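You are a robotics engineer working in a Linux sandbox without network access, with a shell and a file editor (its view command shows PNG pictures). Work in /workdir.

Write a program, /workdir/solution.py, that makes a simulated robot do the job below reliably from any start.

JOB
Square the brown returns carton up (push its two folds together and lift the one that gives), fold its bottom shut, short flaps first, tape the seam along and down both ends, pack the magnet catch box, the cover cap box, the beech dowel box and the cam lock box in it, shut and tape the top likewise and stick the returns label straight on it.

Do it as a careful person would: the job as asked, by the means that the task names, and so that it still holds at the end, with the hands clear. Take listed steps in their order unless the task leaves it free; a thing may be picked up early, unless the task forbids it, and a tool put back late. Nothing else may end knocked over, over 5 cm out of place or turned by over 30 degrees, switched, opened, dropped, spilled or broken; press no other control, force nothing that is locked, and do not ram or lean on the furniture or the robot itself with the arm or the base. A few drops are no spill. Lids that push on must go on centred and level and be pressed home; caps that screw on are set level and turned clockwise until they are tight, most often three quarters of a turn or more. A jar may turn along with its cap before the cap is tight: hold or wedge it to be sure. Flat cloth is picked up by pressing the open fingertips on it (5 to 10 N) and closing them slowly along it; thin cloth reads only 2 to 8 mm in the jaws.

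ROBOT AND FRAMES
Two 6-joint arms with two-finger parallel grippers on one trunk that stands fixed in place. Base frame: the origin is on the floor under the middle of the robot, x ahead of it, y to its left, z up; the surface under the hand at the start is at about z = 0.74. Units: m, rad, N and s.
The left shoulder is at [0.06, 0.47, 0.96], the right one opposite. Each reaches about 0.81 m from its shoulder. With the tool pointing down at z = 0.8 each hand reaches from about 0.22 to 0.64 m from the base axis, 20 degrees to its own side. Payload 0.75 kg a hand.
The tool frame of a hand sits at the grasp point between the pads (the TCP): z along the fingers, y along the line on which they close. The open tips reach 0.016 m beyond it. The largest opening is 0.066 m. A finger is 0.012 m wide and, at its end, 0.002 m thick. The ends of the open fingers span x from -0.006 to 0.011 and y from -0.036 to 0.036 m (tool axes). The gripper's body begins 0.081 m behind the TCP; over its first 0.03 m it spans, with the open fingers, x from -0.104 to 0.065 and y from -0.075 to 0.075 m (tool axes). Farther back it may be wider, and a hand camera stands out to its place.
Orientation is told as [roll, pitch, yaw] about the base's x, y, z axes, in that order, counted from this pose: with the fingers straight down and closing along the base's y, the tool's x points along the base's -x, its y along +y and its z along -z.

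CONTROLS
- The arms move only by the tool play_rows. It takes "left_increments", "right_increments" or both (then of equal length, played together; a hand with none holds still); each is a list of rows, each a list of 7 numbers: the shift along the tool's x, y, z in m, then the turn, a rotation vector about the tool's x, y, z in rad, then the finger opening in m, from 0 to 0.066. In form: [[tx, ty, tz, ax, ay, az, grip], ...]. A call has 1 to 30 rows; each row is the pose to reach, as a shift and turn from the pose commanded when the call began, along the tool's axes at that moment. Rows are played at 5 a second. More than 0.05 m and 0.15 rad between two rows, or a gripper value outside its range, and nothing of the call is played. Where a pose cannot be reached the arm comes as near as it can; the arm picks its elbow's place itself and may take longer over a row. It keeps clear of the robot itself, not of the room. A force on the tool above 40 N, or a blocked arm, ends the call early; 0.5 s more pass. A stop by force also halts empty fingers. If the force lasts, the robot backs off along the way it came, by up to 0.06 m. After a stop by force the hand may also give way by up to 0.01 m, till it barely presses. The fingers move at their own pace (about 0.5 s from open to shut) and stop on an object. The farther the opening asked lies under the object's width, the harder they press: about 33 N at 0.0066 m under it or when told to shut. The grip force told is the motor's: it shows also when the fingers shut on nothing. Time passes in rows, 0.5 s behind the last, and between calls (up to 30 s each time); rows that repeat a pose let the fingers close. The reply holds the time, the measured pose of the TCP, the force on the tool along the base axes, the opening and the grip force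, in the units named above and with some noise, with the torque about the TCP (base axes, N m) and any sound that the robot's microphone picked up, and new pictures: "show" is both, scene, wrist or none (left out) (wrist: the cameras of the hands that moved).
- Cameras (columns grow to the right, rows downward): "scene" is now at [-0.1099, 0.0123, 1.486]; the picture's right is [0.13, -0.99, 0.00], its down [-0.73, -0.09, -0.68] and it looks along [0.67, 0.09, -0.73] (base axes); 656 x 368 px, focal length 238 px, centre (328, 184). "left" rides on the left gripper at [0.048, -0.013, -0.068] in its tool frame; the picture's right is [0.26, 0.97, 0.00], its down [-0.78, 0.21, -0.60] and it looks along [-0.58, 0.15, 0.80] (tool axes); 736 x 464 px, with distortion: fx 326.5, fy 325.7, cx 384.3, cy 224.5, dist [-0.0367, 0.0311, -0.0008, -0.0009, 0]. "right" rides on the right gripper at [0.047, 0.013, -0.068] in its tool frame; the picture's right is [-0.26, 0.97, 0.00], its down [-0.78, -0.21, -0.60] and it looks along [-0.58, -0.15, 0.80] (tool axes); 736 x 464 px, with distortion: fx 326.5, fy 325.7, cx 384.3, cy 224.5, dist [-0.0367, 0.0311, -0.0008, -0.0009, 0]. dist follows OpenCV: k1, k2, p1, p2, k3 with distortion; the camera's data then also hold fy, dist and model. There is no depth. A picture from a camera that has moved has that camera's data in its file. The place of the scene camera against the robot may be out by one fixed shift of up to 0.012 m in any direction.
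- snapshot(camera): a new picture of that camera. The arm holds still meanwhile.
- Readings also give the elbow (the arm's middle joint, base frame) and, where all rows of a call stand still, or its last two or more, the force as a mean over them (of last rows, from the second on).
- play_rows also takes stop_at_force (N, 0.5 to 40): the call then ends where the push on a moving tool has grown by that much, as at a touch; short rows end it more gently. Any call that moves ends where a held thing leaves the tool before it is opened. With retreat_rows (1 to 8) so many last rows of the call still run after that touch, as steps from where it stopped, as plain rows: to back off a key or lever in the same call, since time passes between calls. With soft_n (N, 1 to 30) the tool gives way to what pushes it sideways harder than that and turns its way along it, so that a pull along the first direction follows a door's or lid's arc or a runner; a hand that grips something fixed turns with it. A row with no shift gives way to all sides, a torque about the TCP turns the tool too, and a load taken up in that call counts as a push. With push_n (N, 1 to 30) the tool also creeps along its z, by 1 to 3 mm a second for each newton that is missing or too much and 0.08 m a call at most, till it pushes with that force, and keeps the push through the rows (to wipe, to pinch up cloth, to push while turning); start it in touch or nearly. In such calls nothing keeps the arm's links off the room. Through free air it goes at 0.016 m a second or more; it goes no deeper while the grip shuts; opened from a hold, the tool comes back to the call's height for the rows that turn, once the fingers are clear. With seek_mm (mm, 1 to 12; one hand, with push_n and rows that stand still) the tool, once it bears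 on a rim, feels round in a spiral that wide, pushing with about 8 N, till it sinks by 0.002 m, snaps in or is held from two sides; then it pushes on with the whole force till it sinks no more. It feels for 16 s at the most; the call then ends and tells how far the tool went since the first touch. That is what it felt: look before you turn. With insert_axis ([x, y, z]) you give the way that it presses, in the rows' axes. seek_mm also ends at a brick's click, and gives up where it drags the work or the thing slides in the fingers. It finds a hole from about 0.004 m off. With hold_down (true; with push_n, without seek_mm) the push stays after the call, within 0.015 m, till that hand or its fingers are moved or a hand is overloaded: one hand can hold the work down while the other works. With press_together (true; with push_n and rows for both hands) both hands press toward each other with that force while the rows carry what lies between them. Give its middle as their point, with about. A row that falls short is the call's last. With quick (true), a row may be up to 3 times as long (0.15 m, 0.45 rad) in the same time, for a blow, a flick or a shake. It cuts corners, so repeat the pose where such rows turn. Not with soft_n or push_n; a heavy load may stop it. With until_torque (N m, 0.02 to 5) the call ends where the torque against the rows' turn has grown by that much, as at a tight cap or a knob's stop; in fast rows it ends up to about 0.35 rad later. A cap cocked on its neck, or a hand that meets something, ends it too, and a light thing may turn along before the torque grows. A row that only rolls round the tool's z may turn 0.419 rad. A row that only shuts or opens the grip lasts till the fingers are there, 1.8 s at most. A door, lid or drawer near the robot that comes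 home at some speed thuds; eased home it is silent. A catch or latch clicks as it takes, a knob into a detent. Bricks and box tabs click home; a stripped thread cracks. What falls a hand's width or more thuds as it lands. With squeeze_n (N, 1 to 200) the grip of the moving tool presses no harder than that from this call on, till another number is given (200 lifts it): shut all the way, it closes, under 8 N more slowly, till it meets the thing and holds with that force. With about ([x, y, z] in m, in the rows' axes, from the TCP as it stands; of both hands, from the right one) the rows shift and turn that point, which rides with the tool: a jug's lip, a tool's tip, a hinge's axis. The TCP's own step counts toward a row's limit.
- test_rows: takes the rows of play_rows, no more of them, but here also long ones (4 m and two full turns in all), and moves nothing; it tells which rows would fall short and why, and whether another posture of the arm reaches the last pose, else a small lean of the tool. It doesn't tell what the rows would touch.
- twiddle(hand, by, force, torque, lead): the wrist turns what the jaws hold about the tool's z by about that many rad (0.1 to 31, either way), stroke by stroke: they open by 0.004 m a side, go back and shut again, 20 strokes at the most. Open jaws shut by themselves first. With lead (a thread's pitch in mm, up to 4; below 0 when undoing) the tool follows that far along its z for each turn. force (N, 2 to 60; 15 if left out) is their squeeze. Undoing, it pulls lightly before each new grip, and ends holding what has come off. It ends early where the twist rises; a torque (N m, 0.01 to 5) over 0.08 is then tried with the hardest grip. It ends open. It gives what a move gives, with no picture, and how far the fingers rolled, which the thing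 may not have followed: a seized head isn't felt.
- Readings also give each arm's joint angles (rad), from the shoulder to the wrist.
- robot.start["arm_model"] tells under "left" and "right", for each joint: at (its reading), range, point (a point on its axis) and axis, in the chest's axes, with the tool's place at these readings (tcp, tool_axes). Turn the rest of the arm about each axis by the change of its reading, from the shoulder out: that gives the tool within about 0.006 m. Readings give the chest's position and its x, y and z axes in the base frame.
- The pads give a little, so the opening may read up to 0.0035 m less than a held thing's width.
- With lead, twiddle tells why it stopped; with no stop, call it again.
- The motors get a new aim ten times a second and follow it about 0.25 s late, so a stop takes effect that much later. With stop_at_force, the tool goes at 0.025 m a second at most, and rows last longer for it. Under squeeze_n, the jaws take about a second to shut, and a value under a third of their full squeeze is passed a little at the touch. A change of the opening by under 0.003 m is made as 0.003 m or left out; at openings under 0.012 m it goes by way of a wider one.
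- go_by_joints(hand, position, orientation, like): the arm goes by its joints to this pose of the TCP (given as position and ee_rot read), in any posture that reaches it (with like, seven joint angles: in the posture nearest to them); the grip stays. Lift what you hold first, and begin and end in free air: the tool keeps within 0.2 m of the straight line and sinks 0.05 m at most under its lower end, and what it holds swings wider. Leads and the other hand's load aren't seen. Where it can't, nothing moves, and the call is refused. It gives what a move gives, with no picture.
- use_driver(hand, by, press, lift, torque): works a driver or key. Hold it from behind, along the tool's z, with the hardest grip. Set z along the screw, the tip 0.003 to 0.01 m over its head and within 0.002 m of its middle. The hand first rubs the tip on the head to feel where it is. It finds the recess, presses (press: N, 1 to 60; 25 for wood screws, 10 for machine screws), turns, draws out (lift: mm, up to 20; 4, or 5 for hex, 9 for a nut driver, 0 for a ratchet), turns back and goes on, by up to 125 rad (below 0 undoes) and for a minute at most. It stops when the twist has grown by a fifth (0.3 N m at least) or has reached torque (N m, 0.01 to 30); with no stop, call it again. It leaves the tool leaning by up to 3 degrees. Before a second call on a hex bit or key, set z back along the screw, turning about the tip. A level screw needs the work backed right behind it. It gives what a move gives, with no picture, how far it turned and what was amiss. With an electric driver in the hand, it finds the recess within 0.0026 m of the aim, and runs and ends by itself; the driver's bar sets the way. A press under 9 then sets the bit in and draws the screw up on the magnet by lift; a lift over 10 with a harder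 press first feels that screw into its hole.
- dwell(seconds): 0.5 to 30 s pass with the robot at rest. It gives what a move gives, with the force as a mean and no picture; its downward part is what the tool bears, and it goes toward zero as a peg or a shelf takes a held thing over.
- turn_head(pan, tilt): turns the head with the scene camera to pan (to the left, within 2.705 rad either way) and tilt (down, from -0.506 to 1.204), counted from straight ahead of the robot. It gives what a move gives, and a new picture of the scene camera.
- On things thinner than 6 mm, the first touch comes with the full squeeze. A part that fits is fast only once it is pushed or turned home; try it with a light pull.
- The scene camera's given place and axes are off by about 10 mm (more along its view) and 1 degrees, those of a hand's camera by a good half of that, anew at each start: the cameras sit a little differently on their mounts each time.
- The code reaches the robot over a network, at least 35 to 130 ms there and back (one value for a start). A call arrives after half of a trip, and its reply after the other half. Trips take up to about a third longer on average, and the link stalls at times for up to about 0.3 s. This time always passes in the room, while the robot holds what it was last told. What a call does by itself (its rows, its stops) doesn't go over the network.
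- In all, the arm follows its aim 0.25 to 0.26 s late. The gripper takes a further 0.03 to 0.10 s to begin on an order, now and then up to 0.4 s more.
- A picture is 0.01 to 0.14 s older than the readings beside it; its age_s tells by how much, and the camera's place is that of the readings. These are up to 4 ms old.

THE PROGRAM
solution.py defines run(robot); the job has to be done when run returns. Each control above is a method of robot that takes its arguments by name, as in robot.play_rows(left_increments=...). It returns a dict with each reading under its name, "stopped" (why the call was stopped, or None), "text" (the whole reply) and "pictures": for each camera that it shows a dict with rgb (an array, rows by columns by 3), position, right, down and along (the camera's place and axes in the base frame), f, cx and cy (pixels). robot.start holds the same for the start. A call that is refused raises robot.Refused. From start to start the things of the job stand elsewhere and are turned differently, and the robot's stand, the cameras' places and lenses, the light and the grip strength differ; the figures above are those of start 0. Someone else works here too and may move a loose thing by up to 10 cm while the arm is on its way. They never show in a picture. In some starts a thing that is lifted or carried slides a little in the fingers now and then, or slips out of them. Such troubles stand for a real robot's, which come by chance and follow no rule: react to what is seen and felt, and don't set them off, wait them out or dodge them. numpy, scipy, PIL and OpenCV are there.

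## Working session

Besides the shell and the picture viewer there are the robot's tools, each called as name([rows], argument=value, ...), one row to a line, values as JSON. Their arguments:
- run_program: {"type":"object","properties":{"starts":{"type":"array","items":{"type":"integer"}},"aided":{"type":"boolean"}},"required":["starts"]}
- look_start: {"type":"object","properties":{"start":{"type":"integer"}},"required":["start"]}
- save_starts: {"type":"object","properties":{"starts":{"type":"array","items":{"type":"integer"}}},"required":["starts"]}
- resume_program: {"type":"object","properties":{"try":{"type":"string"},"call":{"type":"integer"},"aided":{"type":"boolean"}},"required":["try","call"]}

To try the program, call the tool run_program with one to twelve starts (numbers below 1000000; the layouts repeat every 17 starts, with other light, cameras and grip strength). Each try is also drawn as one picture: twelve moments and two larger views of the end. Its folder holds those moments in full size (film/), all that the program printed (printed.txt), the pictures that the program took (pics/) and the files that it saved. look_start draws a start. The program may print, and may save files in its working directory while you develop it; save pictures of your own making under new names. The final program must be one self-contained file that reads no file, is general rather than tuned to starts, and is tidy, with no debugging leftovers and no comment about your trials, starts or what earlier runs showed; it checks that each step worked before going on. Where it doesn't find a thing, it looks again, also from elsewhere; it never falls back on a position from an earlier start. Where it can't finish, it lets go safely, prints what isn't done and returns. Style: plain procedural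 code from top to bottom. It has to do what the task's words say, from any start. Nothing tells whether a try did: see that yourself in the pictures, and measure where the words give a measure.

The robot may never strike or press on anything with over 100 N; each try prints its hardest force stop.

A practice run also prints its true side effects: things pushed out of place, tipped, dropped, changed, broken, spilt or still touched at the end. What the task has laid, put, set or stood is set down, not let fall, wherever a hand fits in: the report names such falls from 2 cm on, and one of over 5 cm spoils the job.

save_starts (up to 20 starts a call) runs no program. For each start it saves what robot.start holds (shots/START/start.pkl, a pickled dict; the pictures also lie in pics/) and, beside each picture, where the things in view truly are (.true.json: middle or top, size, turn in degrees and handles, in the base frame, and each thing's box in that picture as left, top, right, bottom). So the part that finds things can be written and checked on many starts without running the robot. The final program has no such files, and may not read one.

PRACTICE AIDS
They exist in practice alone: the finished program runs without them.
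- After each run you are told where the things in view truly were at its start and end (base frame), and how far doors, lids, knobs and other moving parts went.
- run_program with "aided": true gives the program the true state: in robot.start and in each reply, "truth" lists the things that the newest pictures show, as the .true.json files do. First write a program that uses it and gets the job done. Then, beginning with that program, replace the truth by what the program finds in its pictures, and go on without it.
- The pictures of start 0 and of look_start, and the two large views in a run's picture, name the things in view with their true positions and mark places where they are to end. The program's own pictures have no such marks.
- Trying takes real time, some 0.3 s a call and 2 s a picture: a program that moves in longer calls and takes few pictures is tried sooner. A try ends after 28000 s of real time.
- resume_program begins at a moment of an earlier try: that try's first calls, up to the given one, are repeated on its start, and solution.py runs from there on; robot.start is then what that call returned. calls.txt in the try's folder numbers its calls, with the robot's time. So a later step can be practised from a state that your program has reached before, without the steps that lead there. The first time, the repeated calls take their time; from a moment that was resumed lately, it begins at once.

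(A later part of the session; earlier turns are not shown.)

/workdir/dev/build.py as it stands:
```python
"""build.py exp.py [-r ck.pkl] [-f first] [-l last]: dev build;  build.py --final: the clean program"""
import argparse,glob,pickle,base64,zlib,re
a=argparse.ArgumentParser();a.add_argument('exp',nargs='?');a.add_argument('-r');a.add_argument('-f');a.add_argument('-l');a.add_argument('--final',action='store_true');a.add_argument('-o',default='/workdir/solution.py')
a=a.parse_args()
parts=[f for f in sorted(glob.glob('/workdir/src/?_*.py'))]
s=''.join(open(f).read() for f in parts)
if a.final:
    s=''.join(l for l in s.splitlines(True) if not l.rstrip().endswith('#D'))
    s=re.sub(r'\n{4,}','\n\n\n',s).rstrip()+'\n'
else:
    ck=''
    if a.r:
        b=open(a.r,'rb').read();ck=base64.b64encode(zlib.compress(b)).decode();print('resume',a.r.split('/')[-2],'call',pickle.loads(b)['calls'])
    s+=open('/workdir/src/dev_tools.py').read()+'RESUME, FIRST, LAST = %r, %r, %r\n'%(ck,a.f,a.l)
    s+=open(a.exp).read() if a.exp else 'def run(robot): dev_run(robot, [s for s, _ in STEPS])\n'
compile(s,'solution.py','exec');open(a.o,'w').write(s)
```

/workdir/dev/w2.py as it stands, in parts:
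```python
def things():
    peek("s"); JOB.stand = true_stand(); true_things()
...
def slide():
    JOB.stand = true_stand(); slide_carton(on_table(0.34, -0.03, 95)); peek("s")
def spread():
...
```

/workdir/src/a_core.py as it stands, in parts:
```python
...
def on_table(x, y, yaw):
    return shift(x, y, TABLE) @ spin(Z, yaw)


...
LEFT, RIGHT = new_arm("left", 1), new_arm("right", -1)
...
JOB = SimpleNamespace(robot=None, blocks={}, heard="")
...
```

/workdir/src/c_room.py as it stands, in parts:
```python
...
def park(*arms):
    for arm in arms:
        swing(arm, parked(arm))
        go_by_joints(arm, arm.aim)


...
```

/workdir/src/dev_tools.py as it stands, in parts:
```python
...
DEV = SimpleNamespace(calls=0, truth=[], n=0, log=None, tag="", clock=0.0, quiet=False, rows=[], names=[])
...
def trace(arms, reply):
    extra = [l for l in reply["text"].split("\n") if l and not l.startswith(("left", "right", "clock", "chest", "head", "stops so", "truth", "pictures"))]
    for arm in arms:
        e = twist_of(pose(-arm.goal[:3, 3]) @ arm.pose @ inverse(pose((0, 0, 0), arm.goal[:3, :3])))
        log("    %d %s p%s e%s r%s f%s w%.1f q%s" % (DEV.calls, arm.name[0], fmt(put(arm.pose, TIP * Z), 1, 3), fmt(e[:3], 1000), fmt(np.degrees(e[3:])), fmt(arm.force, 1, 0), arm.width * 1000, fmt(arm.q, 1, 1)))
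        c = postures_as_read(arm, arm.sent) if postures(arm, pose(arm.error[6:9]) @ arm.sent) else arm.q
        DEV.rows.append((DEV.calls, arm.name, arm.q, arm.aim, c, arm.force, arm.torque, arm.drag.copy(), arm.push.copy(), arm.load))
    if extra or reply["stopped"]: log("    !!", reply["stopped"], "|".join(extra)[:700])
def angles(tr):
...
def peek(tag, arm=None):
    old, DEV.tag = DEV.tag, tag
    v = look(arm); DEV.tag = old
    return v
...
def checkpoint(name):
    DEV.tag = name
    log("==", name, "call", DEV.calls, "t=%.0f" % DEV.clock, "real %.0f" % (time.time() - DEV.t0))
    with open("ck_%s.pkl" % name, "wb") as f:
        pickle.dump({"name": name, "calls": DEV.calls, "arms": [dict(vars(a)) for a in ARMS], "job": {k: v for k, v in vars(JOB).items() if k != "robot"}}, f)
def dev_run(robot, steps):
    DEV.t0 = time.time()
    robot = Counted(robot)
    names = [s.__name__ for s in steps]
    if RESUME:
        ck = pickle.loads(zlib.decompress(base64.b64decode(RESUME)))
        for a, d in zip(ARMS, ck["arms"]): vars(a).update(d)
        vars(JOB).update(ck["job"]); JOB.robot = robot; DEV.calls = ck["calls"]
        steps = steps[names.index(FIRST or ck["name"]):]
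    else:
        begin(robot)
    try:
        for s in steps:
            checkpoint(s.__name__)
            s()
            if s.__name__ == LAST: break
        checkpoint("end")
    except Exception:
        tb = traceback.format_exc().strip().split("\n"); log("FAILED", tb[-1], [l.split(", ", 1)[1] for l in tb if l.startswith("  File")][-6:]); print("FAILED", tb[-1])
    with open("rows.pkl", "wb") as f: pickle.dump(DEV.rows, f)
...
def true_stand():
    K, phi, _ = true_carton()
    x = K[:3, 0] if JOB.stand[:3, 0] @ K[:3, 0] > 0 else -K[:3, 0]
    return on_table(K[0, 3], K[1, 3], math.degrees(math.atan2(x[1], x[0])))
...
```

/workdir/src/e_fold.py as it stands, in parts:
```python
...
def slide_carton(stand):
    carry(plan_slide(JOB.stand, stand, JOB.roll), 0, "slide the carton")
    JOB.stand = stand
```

View /workdir/dev/v.png

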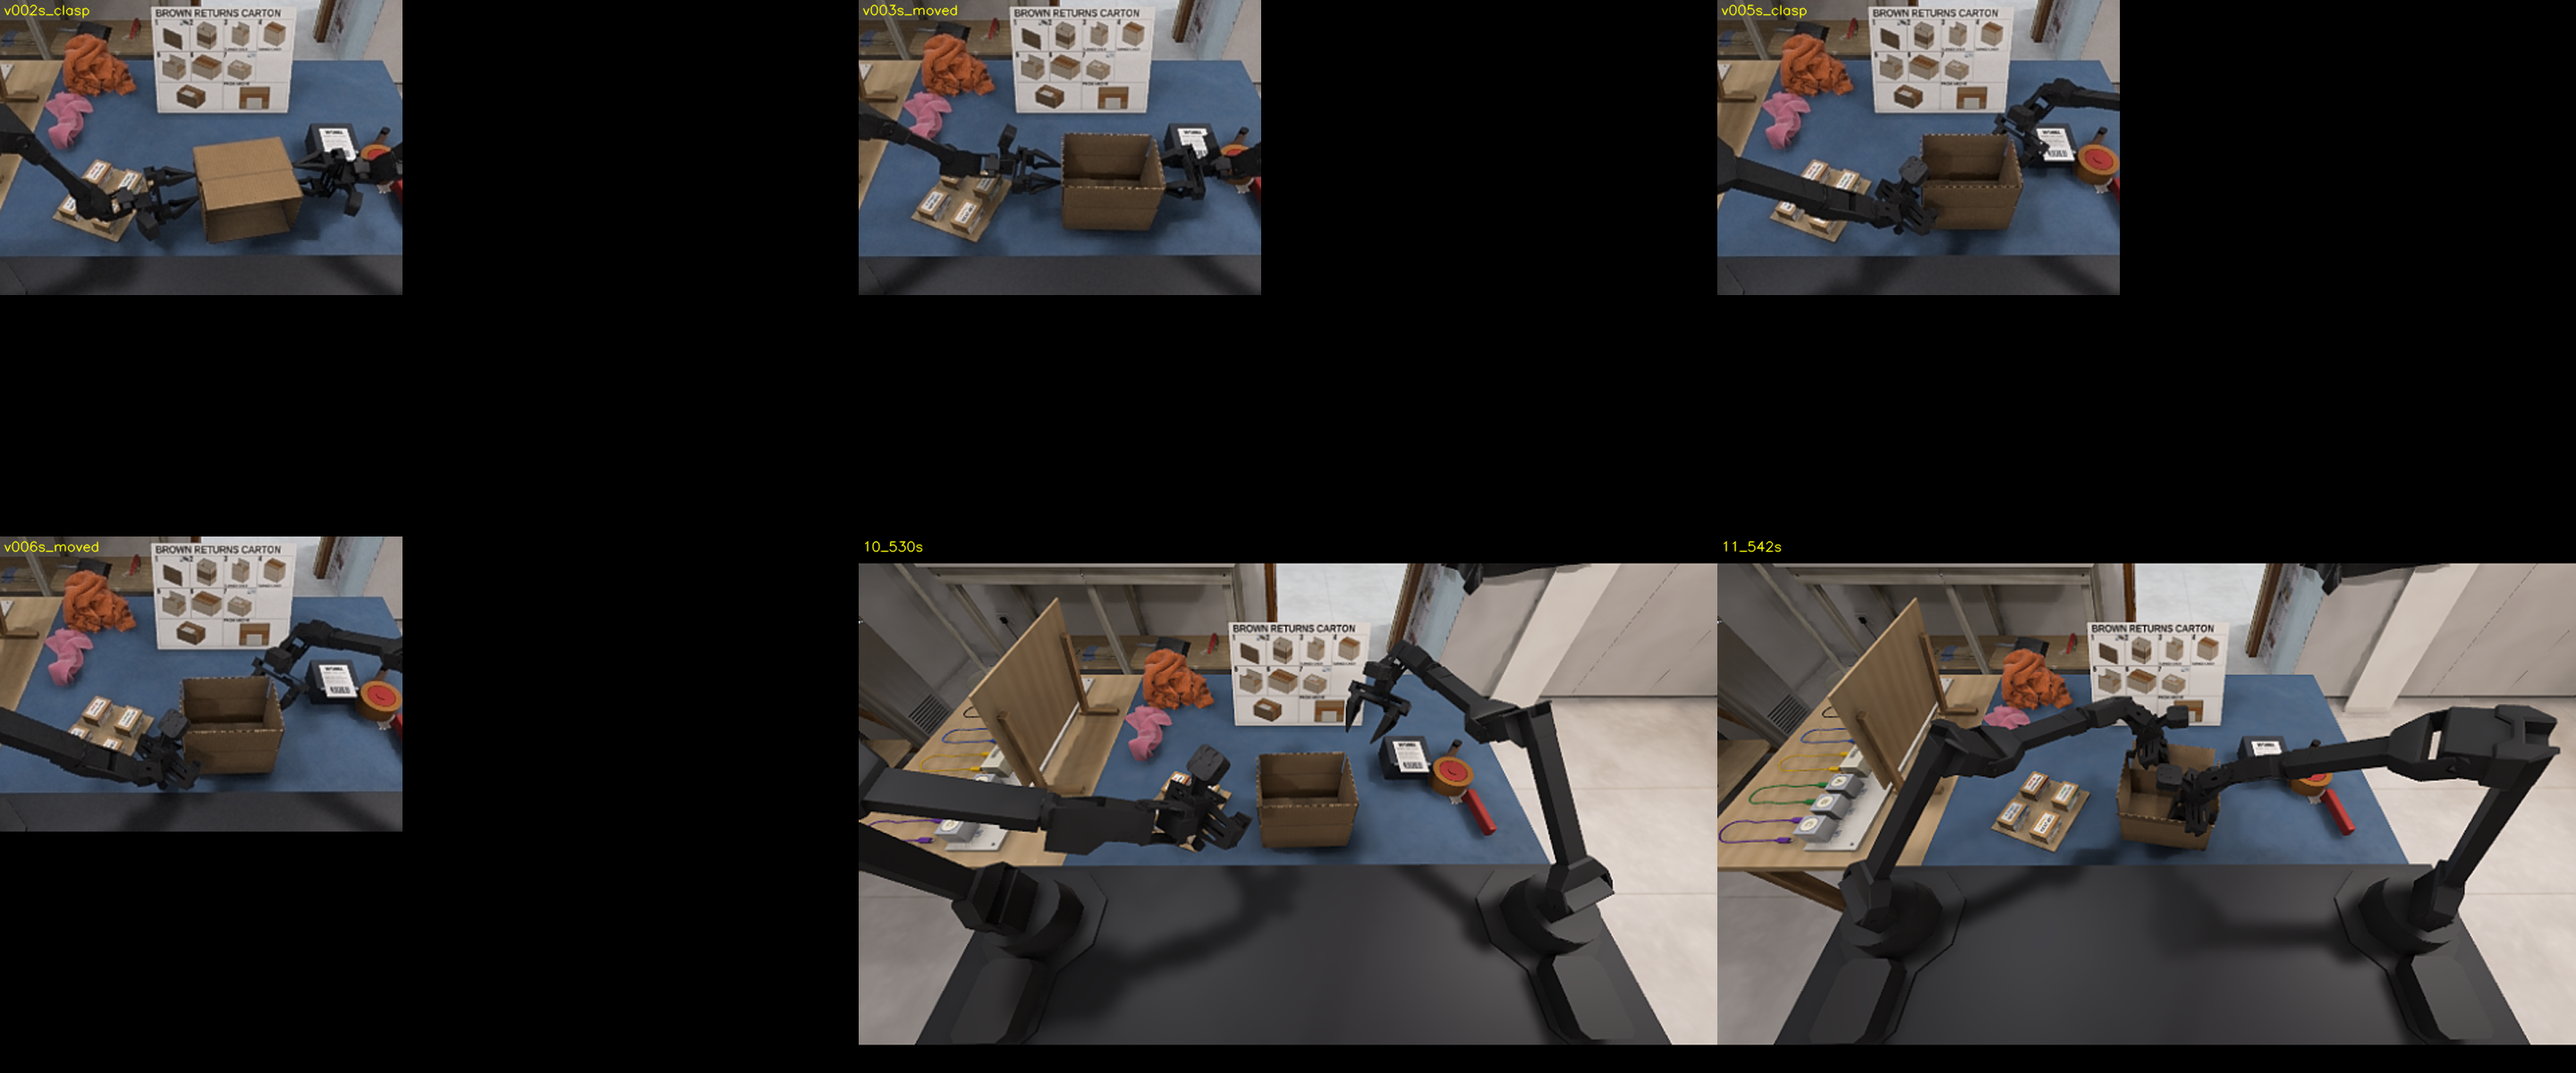

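```bash
cd /workdir && grep -n "!!" runs/057_start3/log.txt | cut -c1-400; sed -n '/^360 /,/^364 /p' runs/057_start3/calls.txt; grep -h "!!" runs/0[1-5]*/log.txt | grep -v "heard\|stopped in row" | cut -c1-260 | sed 's/[0-9.]\+/N/g' | sort | uniq -c | sort -rn | head
```

```text
59:    !! stopped in row 12 (left hand): the force on the tool passed its limit at 40 N (the readings are from after the stop); the commanded pose is now the measured one stopped in row 12 (left hand): the force on the tool passed its limit at 40 N (the readings are from after the stop); the commanded pose is now the measured one
360 525.1 s play_rows
361 526.9 s play_rows
362 528.5 s play_rows
363 529.8 s play_rows
364 529.9 s snapshot
```

```bash
cd /workdir && python3 - <<'EOF'
s=open('src/dev_tools.py').read()
s=s.replace('("left", "right", "clock"','("left_", "right_", "clock"').replace('"|".join(extra)[:700])','"|".join(extra)[:500], [k for k in reply if not k.startswith(("left_", "right_"))] if "heard" not in extra[0] else "")')
open('src/dev_tools.py','w').write(s)
EOF
python3 dev/build.py dev/w2.py -r runs/057_start3/ck_slide.pkl -l slide
```

```text
resume 057_start3 call 349
```

resume_program(try="057_start3", call=349, aided=true)

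```text
start 3: the program ran to its end; ended at 505 s after 0 calls; force stops 0; side effects: none; picture: runs/058_start3/film.png
truly, at the start (base frame, m): brown returns carton middle [0.41, 0.005, 0.742], turned -90.0 degrees; magnet catch box middle [0.447, 0.315, 0.767], turned 159.0 degrees; brown returns carton inside top [0.365, 0.005, 0.818], turned -90.0 degrees; cover cap box middle [0.35, 0.353, 0.767], turned 159.0 degrees; beech dowel box middle [0.412, 0.225, 0.767], turned 159.0 degrees; cam lock box middle [0.315, 0.263, 0.767], turned 159.0 degrees; returns label middle [0.514, -0.335, 0.815], turned -90.0 degrees; returns board middle [0.381, 0.289, 0.744], turned 159.0 degrees; brown returns carton back bottom flap middle [0.321, -0.145, 0.751], turned to 0.0 degrees (shut 90.0, open 0.0); brown returns carton front bottom flap middle [0.321, 0.005, 0.742], turned to 0.0 degrees (shut 90.0, open 0.0); brown returns carton back wall middle [0.41, -0.145, 0.751], turned to 178.0 degrees (shut 90.0, open 0.0); brown returns carton left bottom flap middle [0.325, 0.035, 0.748], turned to 0.0 degrees (shut 90.0, open 0.0); brown returns carton left wall middle [0.41, 0.035, 0.748], turned to 2.0 degrees (shut 90.0, open 0.0); brown returns carton back top flap middle [0.499, -0.145, 0.751], turned to 0.0 degrees (shut 90.0, open 0.0); brown returns carton front top flap middle [0.499, 0.005, 0.742], turned to 0.0 degrees (shut 90.0, open 0.0); brown returns carton left top flap middle [0.495, 0.035, 0.748], turned to 0.0 degrees (shut 90.0, open 0.0)
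truly, at the end (base frame, m): brown returns carton middle [0.446, -0.079, 0.792], turned -90.0 degrees; magnet catch box middle [0.447, 0.315, 0.767], turned 159.0 degrees; cover cap box middle [0.35, 0.353, 0.767], turned 159.0 degrees; beech dowel box middle [0.412, 0.225, 0.767], turned 159.0 degrees; cam lock box middle [0.315, 0.263, 0.767], turned 159.0 degrees; returns label middle [0.514, -0.335, 0.815], turned -90.0 degrees; brown returns carton right top flap middle [0.369, -0.188, 0.877], turned to 0.0 degrees (shut 90.0, open 0.0); brown returns carton left top flap middle [0.37, 0.026, 0.877], turned to 0.0 degrees (shut 90.0, open 0.0); brown returns carton front top flap middle [0.446, -0.079, 0.881], turned to 1.0 degrees (shut 90.0, open 0.0); brown returns carton back top flap middle [0.293, -0.083, 0.881], turned to 0.3 degrees (shut 90.0, open 0.0); brown returns carton right wall middle [0.369, -0.188, 0.792], turned to 88.1 degrees (shut 90.0, open 0.0); brown returns carton right bottom flap middle [0.368, -0.15, 0.747], turned to 92.2 degrees (shut 90.0, open 0.0); brown returns carton left bottom flap middle [0.371, -0.012, 0.746], turned to 90.8 degrees (shut 90.0, open 0.0); brown returns carton back wall middle [0.293, -0.083, 0.792], turned to 91.9 degrees (shut 90.0, open 0.0); label feeder middle [0.54, -0.335, 0.777], turned -90.0 degrees; brown returns carton front bottom flap middle [0.408, -0.079, 0.742], turned to 90.3 degrees (shut 90.0, open 0.0)
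truly, parts that move: brown returns carton back bottom flap turns from 90 (shut) to 0 (open) degrees: 0 at the start, 0 to 0 on the way, 0 at the end; brown returns carton front bottom flap turns from 90 (shut) to 0 (open) degrees: 0 at the start, 0 to 90.3 on the way, 90.3 at the end; brown returns carton back wall turns from 90 (shut) to 0 (open) degrees: 178 at the start, 91.9 to 178 on the way, 91.9 at the end; brown returns carton left bottom flap turns from 90 (shut) to 0 (open) degrees: 0 at the start, 0 to 90.8 on the way, 90.8 at the end; brown returns carton left wall turns from 90 (shut) to 0 (open) degrees: 2 at the start, 2 to 88.2 on the way, 88.1 at the end; brown returns carton back top flap turns from 90 (shut) to 0 (open) degrees: 0 at the start, 0 to 0.3 on the way, 0.3 at the end; brown returns carton front top flap turns from 90 (shut) to 0 (open) degrees: 0 at the start, 0 to 1.1 on the way, 1 at the end; brown returns carton left top flap turns from 90 (shut) to 0 (open) degrees: 0 at the start, 0 to 0 on the way, 0 at the end
FAILED TypeError: 'NoneType' object is not subscriptable
```

```bash
cd /workdir && grep "!!" runs/058_start3/log.txt | cut -c1-700;  grep "^    36[01]" runs/058_start3/log.txt | cut -c1-120
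```

```text
(no output)
```

```bash
cd /workdir && python3 - <<'EOF'
s=open('src/dev_tools.py').read()
s=s.replace('{"name": name, "calls"','{"name": name, "truth": DEV.truth, "calls"').replace('DEV.calls = ck["calls"]','DEV.calls = ck["calls"]; DEV.truth = ck.get("truth", [])')
open('src/dev_tools.py','w').write(s)
s=open('dev/w2.py').read()
s=s.replace('''    JOB.stand = true_stand(); slide_carton(on_table(0.34, -0.03, 95)); peek("s")''','''    things(); slide_carton(on_table(0.34, -0.03, 95)); park(LEFT, RIGHT); peek("s")''')
open('dev/w2.py','w').write(s)
EOF
python3 dev/build.py dev/w2.py -r runs/057_start3/ck_slide.pkl
```

```text
resume 057_start3 call 349
```

resume_program(try="057_start3", call=349, aided=true)

```text
start 3: the program ran to its end; ended at 659 s after 114 calls; force stops 0; side effects: returns cams is still touched; picture: runs/059_start3/film.png
truly, at the start (base frame, m): brown returns carton middle [0.41, 0.005, 0.742], turned -90.0 degrees; magnet catch box middle [0.447, 0.315, 0.767], turned 159.0 degrees; brown returns carton inside top [0.365, 0.005, 0.818], turned -90.0 degrees; cover cap box middle [0.35, 0.353, 0.767], turned 159.0 degrees; beech dowel box middle [0.412, 0.225, 0.767], turned 159.0 degrees; cam lock box middle [0.315, 0.263, 0.767], turned 159.0 degrees; returns label middle [0.514, -0.335, 0.815], turned -90.0 degrees; returns board middle [0.381, 0.289, 0.744], turned 159.0 degrees; brown returns carton back bottom flap middle [0.321, -0.145, 0.751], turned to 0.0 degrees (shut 90.0, open 0.0); brown returns carton front bottom flap middle [0.321, 0.005, 0.742], turned to 0.0 degrees (shut 90.0, open 0.0); brown returns carton back wall middle [0.41, -0.145, 0.751], turned to 178.0 degrees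 (shut 90.0, open 0.0); brown returns carton left bottom flap middle [0.325, 0.035, 0.748], turned to 0.0 degrees (shut 90.0, open 0.0); brown returns carton left wall middle [0.41, 0.035, 0.748], turned to 2.0 degrees (shut 90.0, open 0.0); brown returns carton back top flap middle [0.499, -0.145, 0.751], turned to 0.0 degrees (shut 90.0, open 0.0); brown returns carton front top flap middle [0.499, 0.005, 0.742], turned to 0.0 degrees (shut 90.0, open 0.0); brown returns carton left top flap middle [0.495, 0.035, 0.748], turned to 0.0 degrees (shut 90.0, open 0.0)
truly, at the end (base frame, m): brown returns carton middle [0.434, -0.039, 0.792], turned -92.0 degrees; magnet catch box middle [0.395, -0.067, 0.765], turned 178.0 degrees; brown returns carton inside top [0.357, -0.036, 0.748], turned -92.0 degrees; cover cap box middle [0.394, -0.012, 0.765], turned 178.0 degrees; beech dowel box middle [0.322, -0.06, 0.781], turned 3.0 degrees; cam lock box middle [0.314, 0.266, 0.864], turned 159.0 degrees; returns label middle [0.514, -0.335, 0.815], turned -90.0 degrees; returns board middle [0.381, 0.289, 0.744], turned 159.0 degrees; brown returns carton left top flap middle [0.361, 0.069, 0.877], turned to -0.6 degrees (shut 90.0, open 0.0); brown returns carton left wall middle [0.361, 0.069, 0.792], turned to 88.1 degrees (shut 90.0, open 0.0); brown returns carton left bottom flap middle [0.361, 0.031, 0.746], turned to 90.0 degrees (shut 90.0, open 0.0); brown returns carton back top flap middle [0.263, -0.036, 0.877], turned to -26.7 degrees (shut 90.0, open 0.0); brown returns carton back wall middle [0.28, -0.037, 0.792], turned to 91.9 degrees (shut 90.0, open 0.0); brown returns carton front top flap middle [0.451, -0.039, 0.877], turned to -26.3 degrees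 (shut 90.0, open 0.0); brown returns carton right top flap middle [0.353, -0.145, 0.877], turned to 0.0 degrees (shut 90.0, open 0.0); red tape gun middle [0.443, -0.467, 0.769], turned 7.0 degrees
truly, parts that move: brown returns carton back bottom flap turns from 90 (shut) to 0 (open) degrees: 0 at the start, 0 to 90.4 on the way, 90.3 at the end; brown returns carton front bottom flap turns from 90 (shut) to 0 (open) degrees: 0 at the start, 0 to 90.3 on the way, 90.3 at the end; brown returns carton back wall turns from 90 (shut) to 0 (open) degrees: 178 at the start, 91.9 to 178 on the way, 91.9 at the end; brown returns carton left bottom flap turns from 90 (shut) to 0 (open) degrees: 0 at the start, 0 to 90.8 on the way, 90 at the end; brown returns carton left wall turns from 90 (shut) to 0 (open) degrees: 2 at the start, 2 to 88.1 on the way, 88.1 at the end; brown returns carton back top flap turns from 90 (shut) to 0 (open) degrees: 0 at the start, -57.6 to 0.3 on the way, -26.7 at the end; brown returns carton front top flap turns from 90 (shut) to 0 (open) degrees: 0 at the start, -56.8 to 1 on the way, -26.3 at the end; brown returns carton left top flap turns from 90 (shut) to 0 (open) degrees: 0 at the start, -0.6 to 0 on the way, -0.6 at the end
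FAILED <run_path>.Trouble: the left arm finds no way to pack
```

```bash
cd /workdir && dev/lg 059 slide 420 | grep -v "^    [0-9]\|None heard\|l_"
```

```text
== slide call 349 t=0 real 0
  v001s_s t=0 K[0.369 -0.081 0.792] x[0.01 1.00 0.00] z[0.00 -0.00 1.00] phi=88.1 fb=90 lb=91 rb=92
   places slide the carton 0.36
    !! None left joints allow a turn about the tool's z of: [4.189, -1.92] ['stopped', 'text', 'clock', "left joints allow a turn about the tool's z of", 'chest position', 'chest axes', 'head pan, tilt', 'truth', 'pictures']
    route 2 -0.002 [0.104 0.066]
    !! None right joints allow a turn about the tool's z of: [4.712, -1.222] ['stopped', 'text', 'clock', "right joints allow a turn about the tool's z of", 'chest position', 'chest axes', 'head pan, tilt', 'truth', 'pictures']
    !! None right joints allow a turn about the tool's z of: [4.887, -1.047] ['stopped', 'text', 'clock', "right joints allow a turn about the tool's z of", 'chest position', 'chest axes', 'head pan, tilt', 'truth', 'pictures']
    !! None left hand out of reach, approached as far as the arm can: row 8 (row 8: the arm would meet the robot's body; short by 0.007 m and 0.0 rad)|left joints allow a turn about the tool's z of: [0.0, -0.524]|right joints allow a turn about the tool's z of: [5.236, -0.698] ['stopped', 'text', 'clock', 'left hand out of reach, approached as far as the arm can', "left joints allow a turn about the tool's z of", "ri
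    !! None left joints allow a turn about the tool's z of: [2.443, -0.698]|right joints allow a turn about the tool's z of: [5.236, -0.698] ['stopped', 'text', 'clock', "left joints allow a turn about the tool's z of", "right joints allow a turn about the tool's z of", 'chest position', 'chest axes', 'head pan, tilt', 'truth', 'pictures']
    !! None left joints allow a turn about the tool's z of: [2.443, -0.698]|right joints allow a turn about the tool's z of: [5.236, -0.698] ['stopped', 'text', 'clock', "left joints allow a turn about the tool's z of", "right joints allow a turn about the tool's z of", 'chest position', 'chest axes', 'head pan, tilt', 'truth', 'pictures']
  v002s_clasp t=521 K[0.370 -0.081 0.792] x[0.01 1.00 -0.00] z[0.00 0.00 1.00] phi=88.1 fb=90 lb=91 rb=92
    !! None left joints allow a turn about the tool's z of: [2.618, -0.524]|right joints allow a turn about the tool's z of: [5.236, -0.873] ['stopped', 'text', 'clock', "left joints allow a turn about the tool's z of", "right joints allow a turn about the tool's z of", 'chest position', 'chest axes', 'head pan, tilt', 'truth', 'pictures']
    !! None left joints allow a turn about the tool's z of: [1.571, -0.524]|right joints allow a turn about the tool's z of: [5.236, -0.873] ['stopped', 'text', 'clock', "left joints allow a turn about the tool's z of", "right joints allow a turn about the tool's z of", 'chest position', 'chest axes', 'head pan, tilt', 'truth', 'pictures']
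  v003s_moved t=524 K[0.348 -0.032 0.792] x[-0.03 1.00 -0.00] z[0.00 0.00 1.00] phi=88.1 fb=90 lb=91 rb=92
    !! None left joints allow a turn about the tool's z of: [1.571, -0.524]|right joints allow a turn about the tool's z of: [5.236, -0.873] ['stopped', 'text', 'clock', "left joints allow a turn about the tool's z of", "right joints allow a turn about the tool's z of", 'chest position', 'chest axes', 'head pan, tilt', 'truth', 'pictures']
    !! None left hand out of reach, approached as far as the arm can: row 6 (row 6: the arm would meet the robot's body; short by 0.007 m and 0.0 rad)|left joints allow a turn about the tool's z of: [0.0, -0.524]|right joints allow a turn about the tool's z of: [5.061, -0.873] ['stopped', 'text', 'clock', 'left hand out of reach, approached as far as the arm can', "left joints allow a turn about the tool's z of", "ri
    !! None left joints allow a turn about the tool's z of: [4.538, -1.571] ['stopped', 'text', 'clock', "left joints allow a turn about the tool's z of", 'chest position', 'chest axes', 'head pan, tilt', 'truth', 'pictures']
    !! None right joints allow a turn about the tool's z of: [4.887, -1.047] ['stopped', 'text', 'clock', "right joints allow a turn about the tool's z of", 'chest position', 'chest axes', 'head pan, tilt', 'truth', 'pictures']
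    !! None left joints allow a turn about the tool's z of: [2.793, -3.142] ['stopped', 'text', 'clock', "left joints allow a turn about the tool's z of", 'chest position', 'chest axes', 'head pan, tilt', 'truth', 'pictures']
    !! None right joints allow a turn about the tool's z of: [3.142, -2.793] ['stopped', 'text', 'clock', "right joints allow a turn about the tool's z of", 'chest position', 'chest axes', 'head pan, tilt', 'truth', 'pictures']
  v004s_s t=539 K[0.348 -0.032 0.792] x[-0.03 1.00 0.00] z[0.00 -0.00 1.00] phi=88.1 
== spread call 369 t=539 real 51
   places spread the flaps 1.0
    !! None left joints allow a turn about the tool's z of: [2.269, -3.665] ['stopped', 'text', 'clock', "left joints allow a turn about the tool's z of", 'chest position', 'chest axes', 'head pan, tilt', 'truth', 'pictures']
    !! None right joints allow a turn about the tool's z of: [3.84, -2.269] ['stopped', 'text', 'clock', "right joints allow a turn about the tool's z of", 'chest position', 'chest axes', 'head pan, tilt', 'truth', 'pictures']
    !! None left joints allow a turn about the tool's z of: [2.094, -3.84]|right joints allow a turn about the tool's z of: [4.014, -2.094] ['stopped', 'text', 'clock', "left joints allow a turn about the tool's z of", "right joints allow a turn about the tool's z of", 'chest position', 'chest axes', 'head pan, tilt', 'truth', 'pictures']
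    !! None left joints allow a turn about the tool's z of: [2.094, -3.84]|right joints allow a turn about the tool's z of: [4.014, -2.094] ['stopped', 'text', 'clock', "left joints allow a turn about the tool's z of", "right joints allow a turn about the tool's z of", 'chest position', 'chest axes', 'head pan, tilt', 'truth', 'pictures']
  v005s_out t=550 K[0.350 -0.035 0.792] x[0.03 1.00 0.00] z[-0.00 -0.00 1.00] phi=88.1 bb=90 bt=-58 fb=90 ft=-57 lb=91
    !! None left joints allow a turn about the tool's z of: [2.094, -3.84]|right joints allow a turn about the tool's z of: [3.84, -2.094] ['stopped', 'text', 'clock', "left joints allow a turn about the tool's z of", "right joints allow a turn about the tool's z of", 'chest position', 'chest axes', 'head pan, tilt', 'truth', 'pictures']
    !! None left joints allow a turn about the tool's z of: [2.269, -3.665] ['stopped', 'text', 'clock', "left joints allow a turn about the tool's z of", 'chest position', 'chest axes', 'head pan, tilt', 'truth', 'pictures']
    !! None right joints allow a turn about the tool's z of: [3.665, -2.269] ['stopped', 'text', 'clock', "right joints allow a turn about the tool's z of", 'chest position', 'chest axes', 'head pan, tilt', 'truth', 'pictures']
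    !! None left joints allow a turn about the tool's z of: [2.793, -3.142] ['stopped', 'text', 'clock', "left joints allow a turn about the tool's z of", 'chest position', 'chest axes', 'head pan, tilt', 'truth', 'pictures']
    !! None right joints allow a turn about the tool's z of: [3.142, -2.793] ['stopped', 'text', 'clock', "right joints allow a turn about the tool's z of", 'chest position', 'chest axes', 'head pan, tilt', 'truth', 'pictures']
  v006s_s t=561 K[0.350 -0.034 0.792] x[0.02 1.00 0.00] z[0.00 -0.00 1.00] phi=88.1 bt=-27
== pack call 382 t=561 real 84
  v007s_s t=561 K[0.350 -0.034 0.792] x[0.02 1.00 0.00] z[0.00 -0.00 1.00] phi=88.1 bt=-27
   choose left box 0.98 1
    !! None left joints allow a turn about the tool's z of: [3.142, -2.967] ['stopped', 'text', 'clock', "left joints allow a turn about the tool's z of", 'chest position', 'chest axes', 'head pan, tilt', 'truth', 'pictures']
    !! None left joints allow a turn about the tool's z of: [3.142, -2.967] ['stopped', 'text', 'clock', "left joints allow a turn about the tool's z of", 'chest position', 'chest axes', 'head pan, tilt', 'truth', 'pictures']
    !! None left joints allow a turn about the tool's z of: [3.142, -2.967] ['stopped', 'text', 'clock', "left joints allow a turn about the tool's z of", 'chest position', 'chest axes', 'head pan, tilt', 'truth', 'pictures']
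    !! None left joints allow a turn about the tool's z of: [3.142, -2.967] ['stopped', 'text', 'clock', "left joints allow a turn about the tool's z of", 'chest position', 'chest axes', 'head pan, tilt', 'truth', 'pictures']
    !! None left joints allow a turn about the tool's z of: [3.142, -2.967] ['stopped', 'text', 'clock', "left joints allow a turn about the tool's z of", 'chest position', 'chest axes', 'head pan, tilt', 'truth', 'pictures']
    !! None left joints allow a turn about the tool's z of: [3.142, -2.967] ['stopped', 'text', 'clock', "left joints allow a turn about the tool's z of", 'chest position', 'chest axes', 'head pan, tilt', 'truth', 'pictures']
    !! None left joints allow a turn about the tool's z of: [2.967, -2.967] ['stopped', 'text', 'clock', "left joints allow a turn about the tool's z of", 'chest position', 'chest axes', 'head pan, tilt', 'truth', 'pictures']
   choose left pack 0.94 2
    route 2 0.0 [0.069 0.005]
    !! None left joints allow a turn about the tool's z of: [4.189, -1.92] ['stopped', 'text', 'clock', "left joints allow a turn about the tool's z of", 'chest position', 'chest axes', 'head pan, tilt', 'truth', 'pictures']
    !! None left joints allow a turn about the tool's z of: [4.189, -1.745] ['stopped', 'text', 'clock', "left joints allow a turn about the tool's z of", 'chest position', 'chest axes', 'head pan, tilt', 'truth', 'pictures']
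    !! None left joints allow a turn about the tool's z of: [4.189, -1.745] ['stopped', 'text', 'clock', "left joints allow a turn about the tool's z of", 'chest position', 'chest axes', 'head pan, tilt', 'truth', 'pictures']
    !! None left joints allow a turn about the tool's z of: [4.189, -1.745] ['stopped', 'text', 'clock', "left joints allow a turn about the tool's z of", 'chest position', 'chest axes', 'head pan, tilt', 'truth', 'pictures']
  v010s_wall t=580 K[0.351 -0.034 0.792] x[0.03 1.00 0.00] z[-0.00 -0.00 1.00] phi=88.1 fb=90 ft=-26 lb=91 rb=92
    !! None left joints allow a turn about the tool's z of: [4.189, -1.745] ['stopped', 'text', 'clock', "left joints allow a turn about the tool's z of", 'chest position', 'chest axes', 'head pan, tilt', 'truth', 'pictures']
    !! None left joints allow a turn about the tool's z of: [4.189, -1.745] ['stopped', 'text', 'clock', "left joints allow a turn about the tool's z of", 'chest position', 'chest axes', 'head pan, tilt', 'truth', 'pictures']
  v012s_down t=582 K[0.352 -0.035 0.792] x[0.03 1.00 0.00] z[0.00 -0.00 1.00] phi=88.1 bb=90 fb=90 ft=-26 lb=91 rb=92
    !! None left joints allow a turn about the tool's z of: [4.189, -1.745] ['stopped', 'text', 'clock', "left joints allow a turn about the tool's z of", 'chest position', 'chest axes', 'head pan, tilt', 'truth', 'pictures']
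    !! None left joints allow a turn about the tool's z of: [4.189, -1.745] ['stopped', 'text', 'clock', "left joints allow a turn about the tool's z of", 'chest position', 'chest axes', 'head pan, tilt', 'truth', 'pictures']
    !! None left joints allow a turn about the tool's z of: [4.189, -1.92] ['stopped', 'text', 'clock', "left joints allow a turn about the tool's z of", 'chest position', 'chest axes', 'head pan, tilt', 'truth', 'pictures']
  v014s_s t=587 K[0.352 -0.035 0.792] x[0.03 1.00 0.00] z[0.00 -0.00 1.00] phi=88.1 bt=-27 fb=90 ft=-26 lb=90
magnet catch box [-26.0 -36.8 25.0] 0.7060768913725042 8
   choose left box 0.23 1
    route 2 0.0 [0.02  0.051]
    !! None left joints allow a turn about the tool's z of: [3.142, -2.967] ['stopped', 'text', 'clock', "left joints allow a turn about the tool's z of", 'chest position', 'chest axes', 'head pan, tilt', 'truth', 'pictures']
    !! None left joints allow a turn about the tool's z of: [3.316, -3.142] ['stopped', 'text', 'clock', "left joints allow a turn about the tool's z of", 'chest position', 'chest axes', 'head pan, tilt', 'truth', 'pictures']
    !! None left joints allow a turn about the tool's z of: [3.316, -3.142] ['stopped', 'text', 'clock', "left joints allow a turn about the tool's z of", 'chest position', 'chest axes', 'head pan, tilt', 'truth', 'pictures']
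    !! None left joints allow a turn about the tool's z of: [3.142, -3.142] ['stopped', 'text', 'clock', "left joints allow a turn about the tool's z of", 'chest position', 'chest axes', 'head pan, tilt', 'truth', 'pictures']
    !! None left joints allow a turn about the tool's z of: [3.142, -3.142] ['stopped', 'text', 'clock', "left joints allow a turn about the tool's z of", 'chest position', 'chest axes', 'head pan, tilt', 'truth', 'pictures']
    !! None left joints allow a turn about the tool's z of: [3.142, -3.142] ['stopped', 'text', 'clock', "left joints allow a turn about the tool's z of", 'chest position', 'chest axes', 'head pan, tilt', 'truth', 'pictures']
    !! None left joints allow a turn about the tool's z of: [2.967, -2.967] ['stopped', 'text', 'clock', "left joints allow a turn about the tool's z of", 'chest position', 'chest axes', 'head pan, tilt', 'truth', 'pictures']
   choose left pack 0.99 0
    route 2 -0.001 [0.079 0.005]
    !! None left joints allow a turn about the tool's z of: [4.189, -1.92] ['stopped', 'text', 'clock', "left joints allow a turn about the tool's z of", 'chest position', 'chest axes', 'head pan, tilt', 'truth', 'pictures']
    !! None left joints allow a turn about the tool's z of: [4.189, -1.745] ['stopped', 'text', 'clock', "left joints allow a turn about the tool's z of", 'chest position', 'chest axes', 'head pan, tilt', 'truth', 'pictures']
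    !! None left joints allow a turn about the tool's z of: [4.189, -1.745] ['stopped', 'text', 'clock', "left joints allow a turn about the tool's z of", 'chest position', 'chest axes', 'head pan, tilt', 'truth', 'pictures']
    !! None left joints allow a turn about the tool's z of: [4.189, -1.745] ['stopped', 'text', 'clock', "left joints allow a turn about the tool's z of", 'chest position', 'chest axes', 'head pan, tilt', 'truth', 'pictures']
    !! None left joints allow a turn about the tool's z of: [4.189, -1.745] ['stopped', 'text', 'clock', "left joints allow a turn about the tool's z of", 'chest position', 'chest axes', 'head pan, tilt', 'truth', 'pictures']
  v017s_wall t=607 K[0.353 -0.035 0.792] x[0.03 1.00 -0.00] z[0.00 0.00 1.00] phi=88.1 bt=-27 fb=90 ft=-26 lb=90 rb=90
    !! None left joints allow a turn about the tool's z of: [4.189, -1.745] ['stopped', 'text', 'clock', "left joints allow a turn about the tool's z of", 'chest position', 'chest axes', 'head pan, tilt', 'truth', 'pictures']
    !! None left joints allow a turn about the tool's z of: [4.189, -1.745] ['stopped', 'text', 'clock', "left joints allow a turn about the tool's z of", 'chest position', 'chest axes', 'head pan, tilt', 'truth', 'pictures']
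  v019s_down t=610 K[0.353 -0.037 0.792] x[0.04 1.00 -0.00] z[0.00 0.00 1.00] phi=88.1 bt=-27 fb=90 ft=-26 lb=90 rb=90
    !! None left joints allow a turn about the tool's z of: [4.189, -1.745] ['stopped', 'text', 'clock', "left joints allow a turn about the tool's z of", 'chest position', 'chest axes', 'head pan, tilt', 'truth', 'pictures']
    !! None left joints allow a turn about the tool's z of: [4.189, -1.745] ['stopped', 'text', 'clock', "left joints allow a turn about the tool's z of", 'chest position', 'chest axes', 'head pan, tilt', 'truth', 'pictures']
    !! None left joints allow a turn about the tool's z of: [4.189, -1.92] ['stopped', 'text', 'clock', "left joints allow a turn about the tool's z of", 'chest position', 'chest axes', 'head pan, tilt', 'truth', 'pictures']
  v021s_s t=615 K[0.353 -0.037 0.792] x[0.04 1.00 0.00] z[0.00 -0.00 1.00] phi=88.1 bt=-27 fb=90 ft=-26 lb=90
cover cap box [26.7 -36.5 25.0] 0.5132239065827235 8
   choose left box 1.0 1
    route 2 0.0 [0.02  0.051]
    !! None left joints allow a turn about the tool's z of: [3.491, -2.618] ['stopped', 'text', 'clock', "left joints allow a turn about the tool's z of", 'chest position', 'chest axes', 'head pan, tilt', 'truth', 'pictures']
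    !! None left joints allow a turn about the tool's z of: [3.491, -2.443] ['stopped', 'text', 'clock', "left joints allow a turn about the tool's z of", 'chest position', 'chest axes', 'head pan, tilt', 'truth', 'pictures']
    !! None left joints allow a turn about the tool's z of: [3.491, -2.443] ['stopped', 'text', 'clock', "left joints allow a turn about the tool's z of", 'chest position', 'chest axes', 'head pan, tilt', 'truth', 'pictures']
    !! None left joints allow a turn about the tool's z of: [3.491, -2.443] ['stopped', 'text', 'clock', "left joints allow a turn about the tool's z of", 'chest position', 'chest axes', 'head pan, tilt', 'truth', 'pictures']
    !! None left joints allow a turn about the tool's z of: [3.491, -2.443] ['stopped', 'text', 'clock', "left joints allow a turn about the tool's z of", 'chest position', 'chest axes', 'head pan, tilt', 'truth', 'pictures']
    !! None left joints allow a turn about the tool's z of: [3.316, -2.618] ['stopped', 'text', 'clock', "left joints allow a turn about the tool's z of", 'chest position', 'chest axes', 'head pan, tilt', 'truth', 'pictures']
   choose left pack 0.41 2
    route 3 0.0 [0.073 0.005]
    !! None left joints allow a turn about the tool's z of: [0.524, -5.411] ['stopped', 'text', 'clock', "left joints allow a turn about the tool's z of", 'chest position', 'chest axes', 'head pan, tilt', 'truth', 'pictures']
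    !! None left joints allow a turn about the tool's z of: [0.698, -5.236] ['stopped', 'text', 'clock', "left joints allow a turn about the tool's z of", 'chest position', 'chest axes', 'head pan, tilt', 'truth', 'pictures']
    !! None left joints allow a turn about the tool's z of: [0.698, -5.236] ['stopped', 'text', 'clock', "left joints allow a turn about the tool's z of", 'chest position', 'chest axes', 'head pan, tilt', 'truth', 'pictures']
    !! None left joints allow a turn about the tool's z of: [0.698, -5.236] ['stopped', 'text', 'clock', "left joints allow a turn about the tool's z of", 'chest position', 'chest axes', 'head pan, tilt', 'truth', 'pictures']
    !! None left joints allow a turn about the tool's z of: [0.698, -5.236] ['stopped', 'text', 'clock', "left joints allow a turn about the tool's z of", 'chest position', 'chest axes', 'head pan, tilt', 'truth', 'pictures']
    !! None left joints allow a turn about the tool's z of: [0.698, -5.236] ['stopped', 'text', 'clock', "left joints allow a turn about the tool's z of", 'chest position', 'chest axes', 'head pan, tilt', 'truth', 'pictures']
  v024s_wall t=638 K[0.353 -0.037 0.792] x[0.04 1.00 -0.00] z[0.00 0.00 1.00] phi=88.1 bt=-27 ft=-26 lb=90 rb=90
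    !! None left joints allow a turn about the tool's z of: [0.698, -5.236] ['stopped', 'text', 'clock', "left joints allow a turn about the tool's z of", 'chest position', 'chest axes', 'head pan, tilt', 'truth', 'pictures']
    !! None left joints allow a turn about the tool's z of: [0.698, -5.236] ['stopped', 'text', 'clock', "left joints allow a turn about the tool's z of", 'chest position', 'chest axes', 'head pan, tilt', 'truth', 'pictures']
  v026s_down t=640 K[0.357 -0.038 0.792] x[0.04 1.00 0.00] z[0.00 -0.00 1.00] phi=88.1 bb=90 bt=-27 ft=-26 lb=90 rb=90
    !! None left joints allow a turn about the tool's z of: [0.698, -5.236] ['stopped', 'text', 'clock', "left joints allow a turn about the tool's z of", 'chest position', 'chest axes', 'head pan, tilt', 'truth', 'pictures']
    !! None left joints allow a turn about the tool's z of: [0.698, -5.236] ['stopped', 'text', 'clock', "left joints allow a turn about the tool's z of", 'chest position', 'chest axes', 'head pan, tilt', 'truth', 'pictures']
    !! None left joints allow a turn about the tool's z of: [0.524, -5.411] ['stopped', 'text', 'clock', "left joints allow a turn about the tool's z of", 'chest position', 'chest axes', 'head pan, tilt', 'truth', 'pictures']
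  v028s_s t=645 K[0.357 -0.038 0.792] x[0.04 1.00 0.00] z[0.00 -0.00 1.00] phi=88.1 bb=90 bt=-27 ft=-26 lb=90
beech dowel box [-23.5 34.1 41.0] 5.305125771225335 33
   choose left box 0.59 1
    route 2 0.0 [0.02  0.051]
    !! None left joints allow a turn about the tool's z of: [3.665, -2.443] ['stopped', 'text', 'clock', "left joints allow a turn about the tool's z of", 'chest position', 'chest axes', 'head pan, tilt', 'truth', 'pictures']
    !! None left joints allow a turn about the tool's z of: [4.014, -2.094] ['stopped', 'text', 'clock', "left joints allow a turn about the tool's z of", 'chest position', 'chest axes', 'head pan, tilt', 'truth', 'pictures']
    !! None left joints allow a turn about the tool's z of: [4.014, -2.094] ['stopped', 'text', 'clock', "left joints allow a turn about the tool's z of", 'chest position', 'chest axes', 'head pan, tilt', 'truth', 'pictures']
    !! None left joints allow a turn about the tool's z of: [4.014, -2.094] ['stopped', 'text', 'clock', "left joints allow a turn about the tool's z of", 'chest position', 'chest axes', 'head pan, tilt', 'truth', 'pictures']
    !! None left joints allow a turn about the tool's z of: [4.014, -2.094] ['stopped', 'text', 'clock', "left joints allow a turn about the tool's z of", 'chest position', 'chest axes', 'head pan, tilt', 'truth', 'pictures']
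    !! None left joints allow a turn about the tool's z of: [4.014, -2.094] ['stopped', 'text', 'clock', "left joints allow a turn about the tool's z of", 'chest position', 'chest axes', 'head pan, tilt', 'truth', 'pictures']
    !! None left joints allow a turn about the tool's z of: [3.491, -2.443] ['stopped', 'text', 'clock', "left joints allow a turn about the tool's z of", 'chest position', 'chest axes', 'head pan, tilt', 'truth', 'pictures']
   choose left pack -0.13 0
FAILED <run_path>.Trouble: the left arm finds no way to pack ['line 1121, in dev_run', 'line 1166, in pack', 'line 681, in choose']
```

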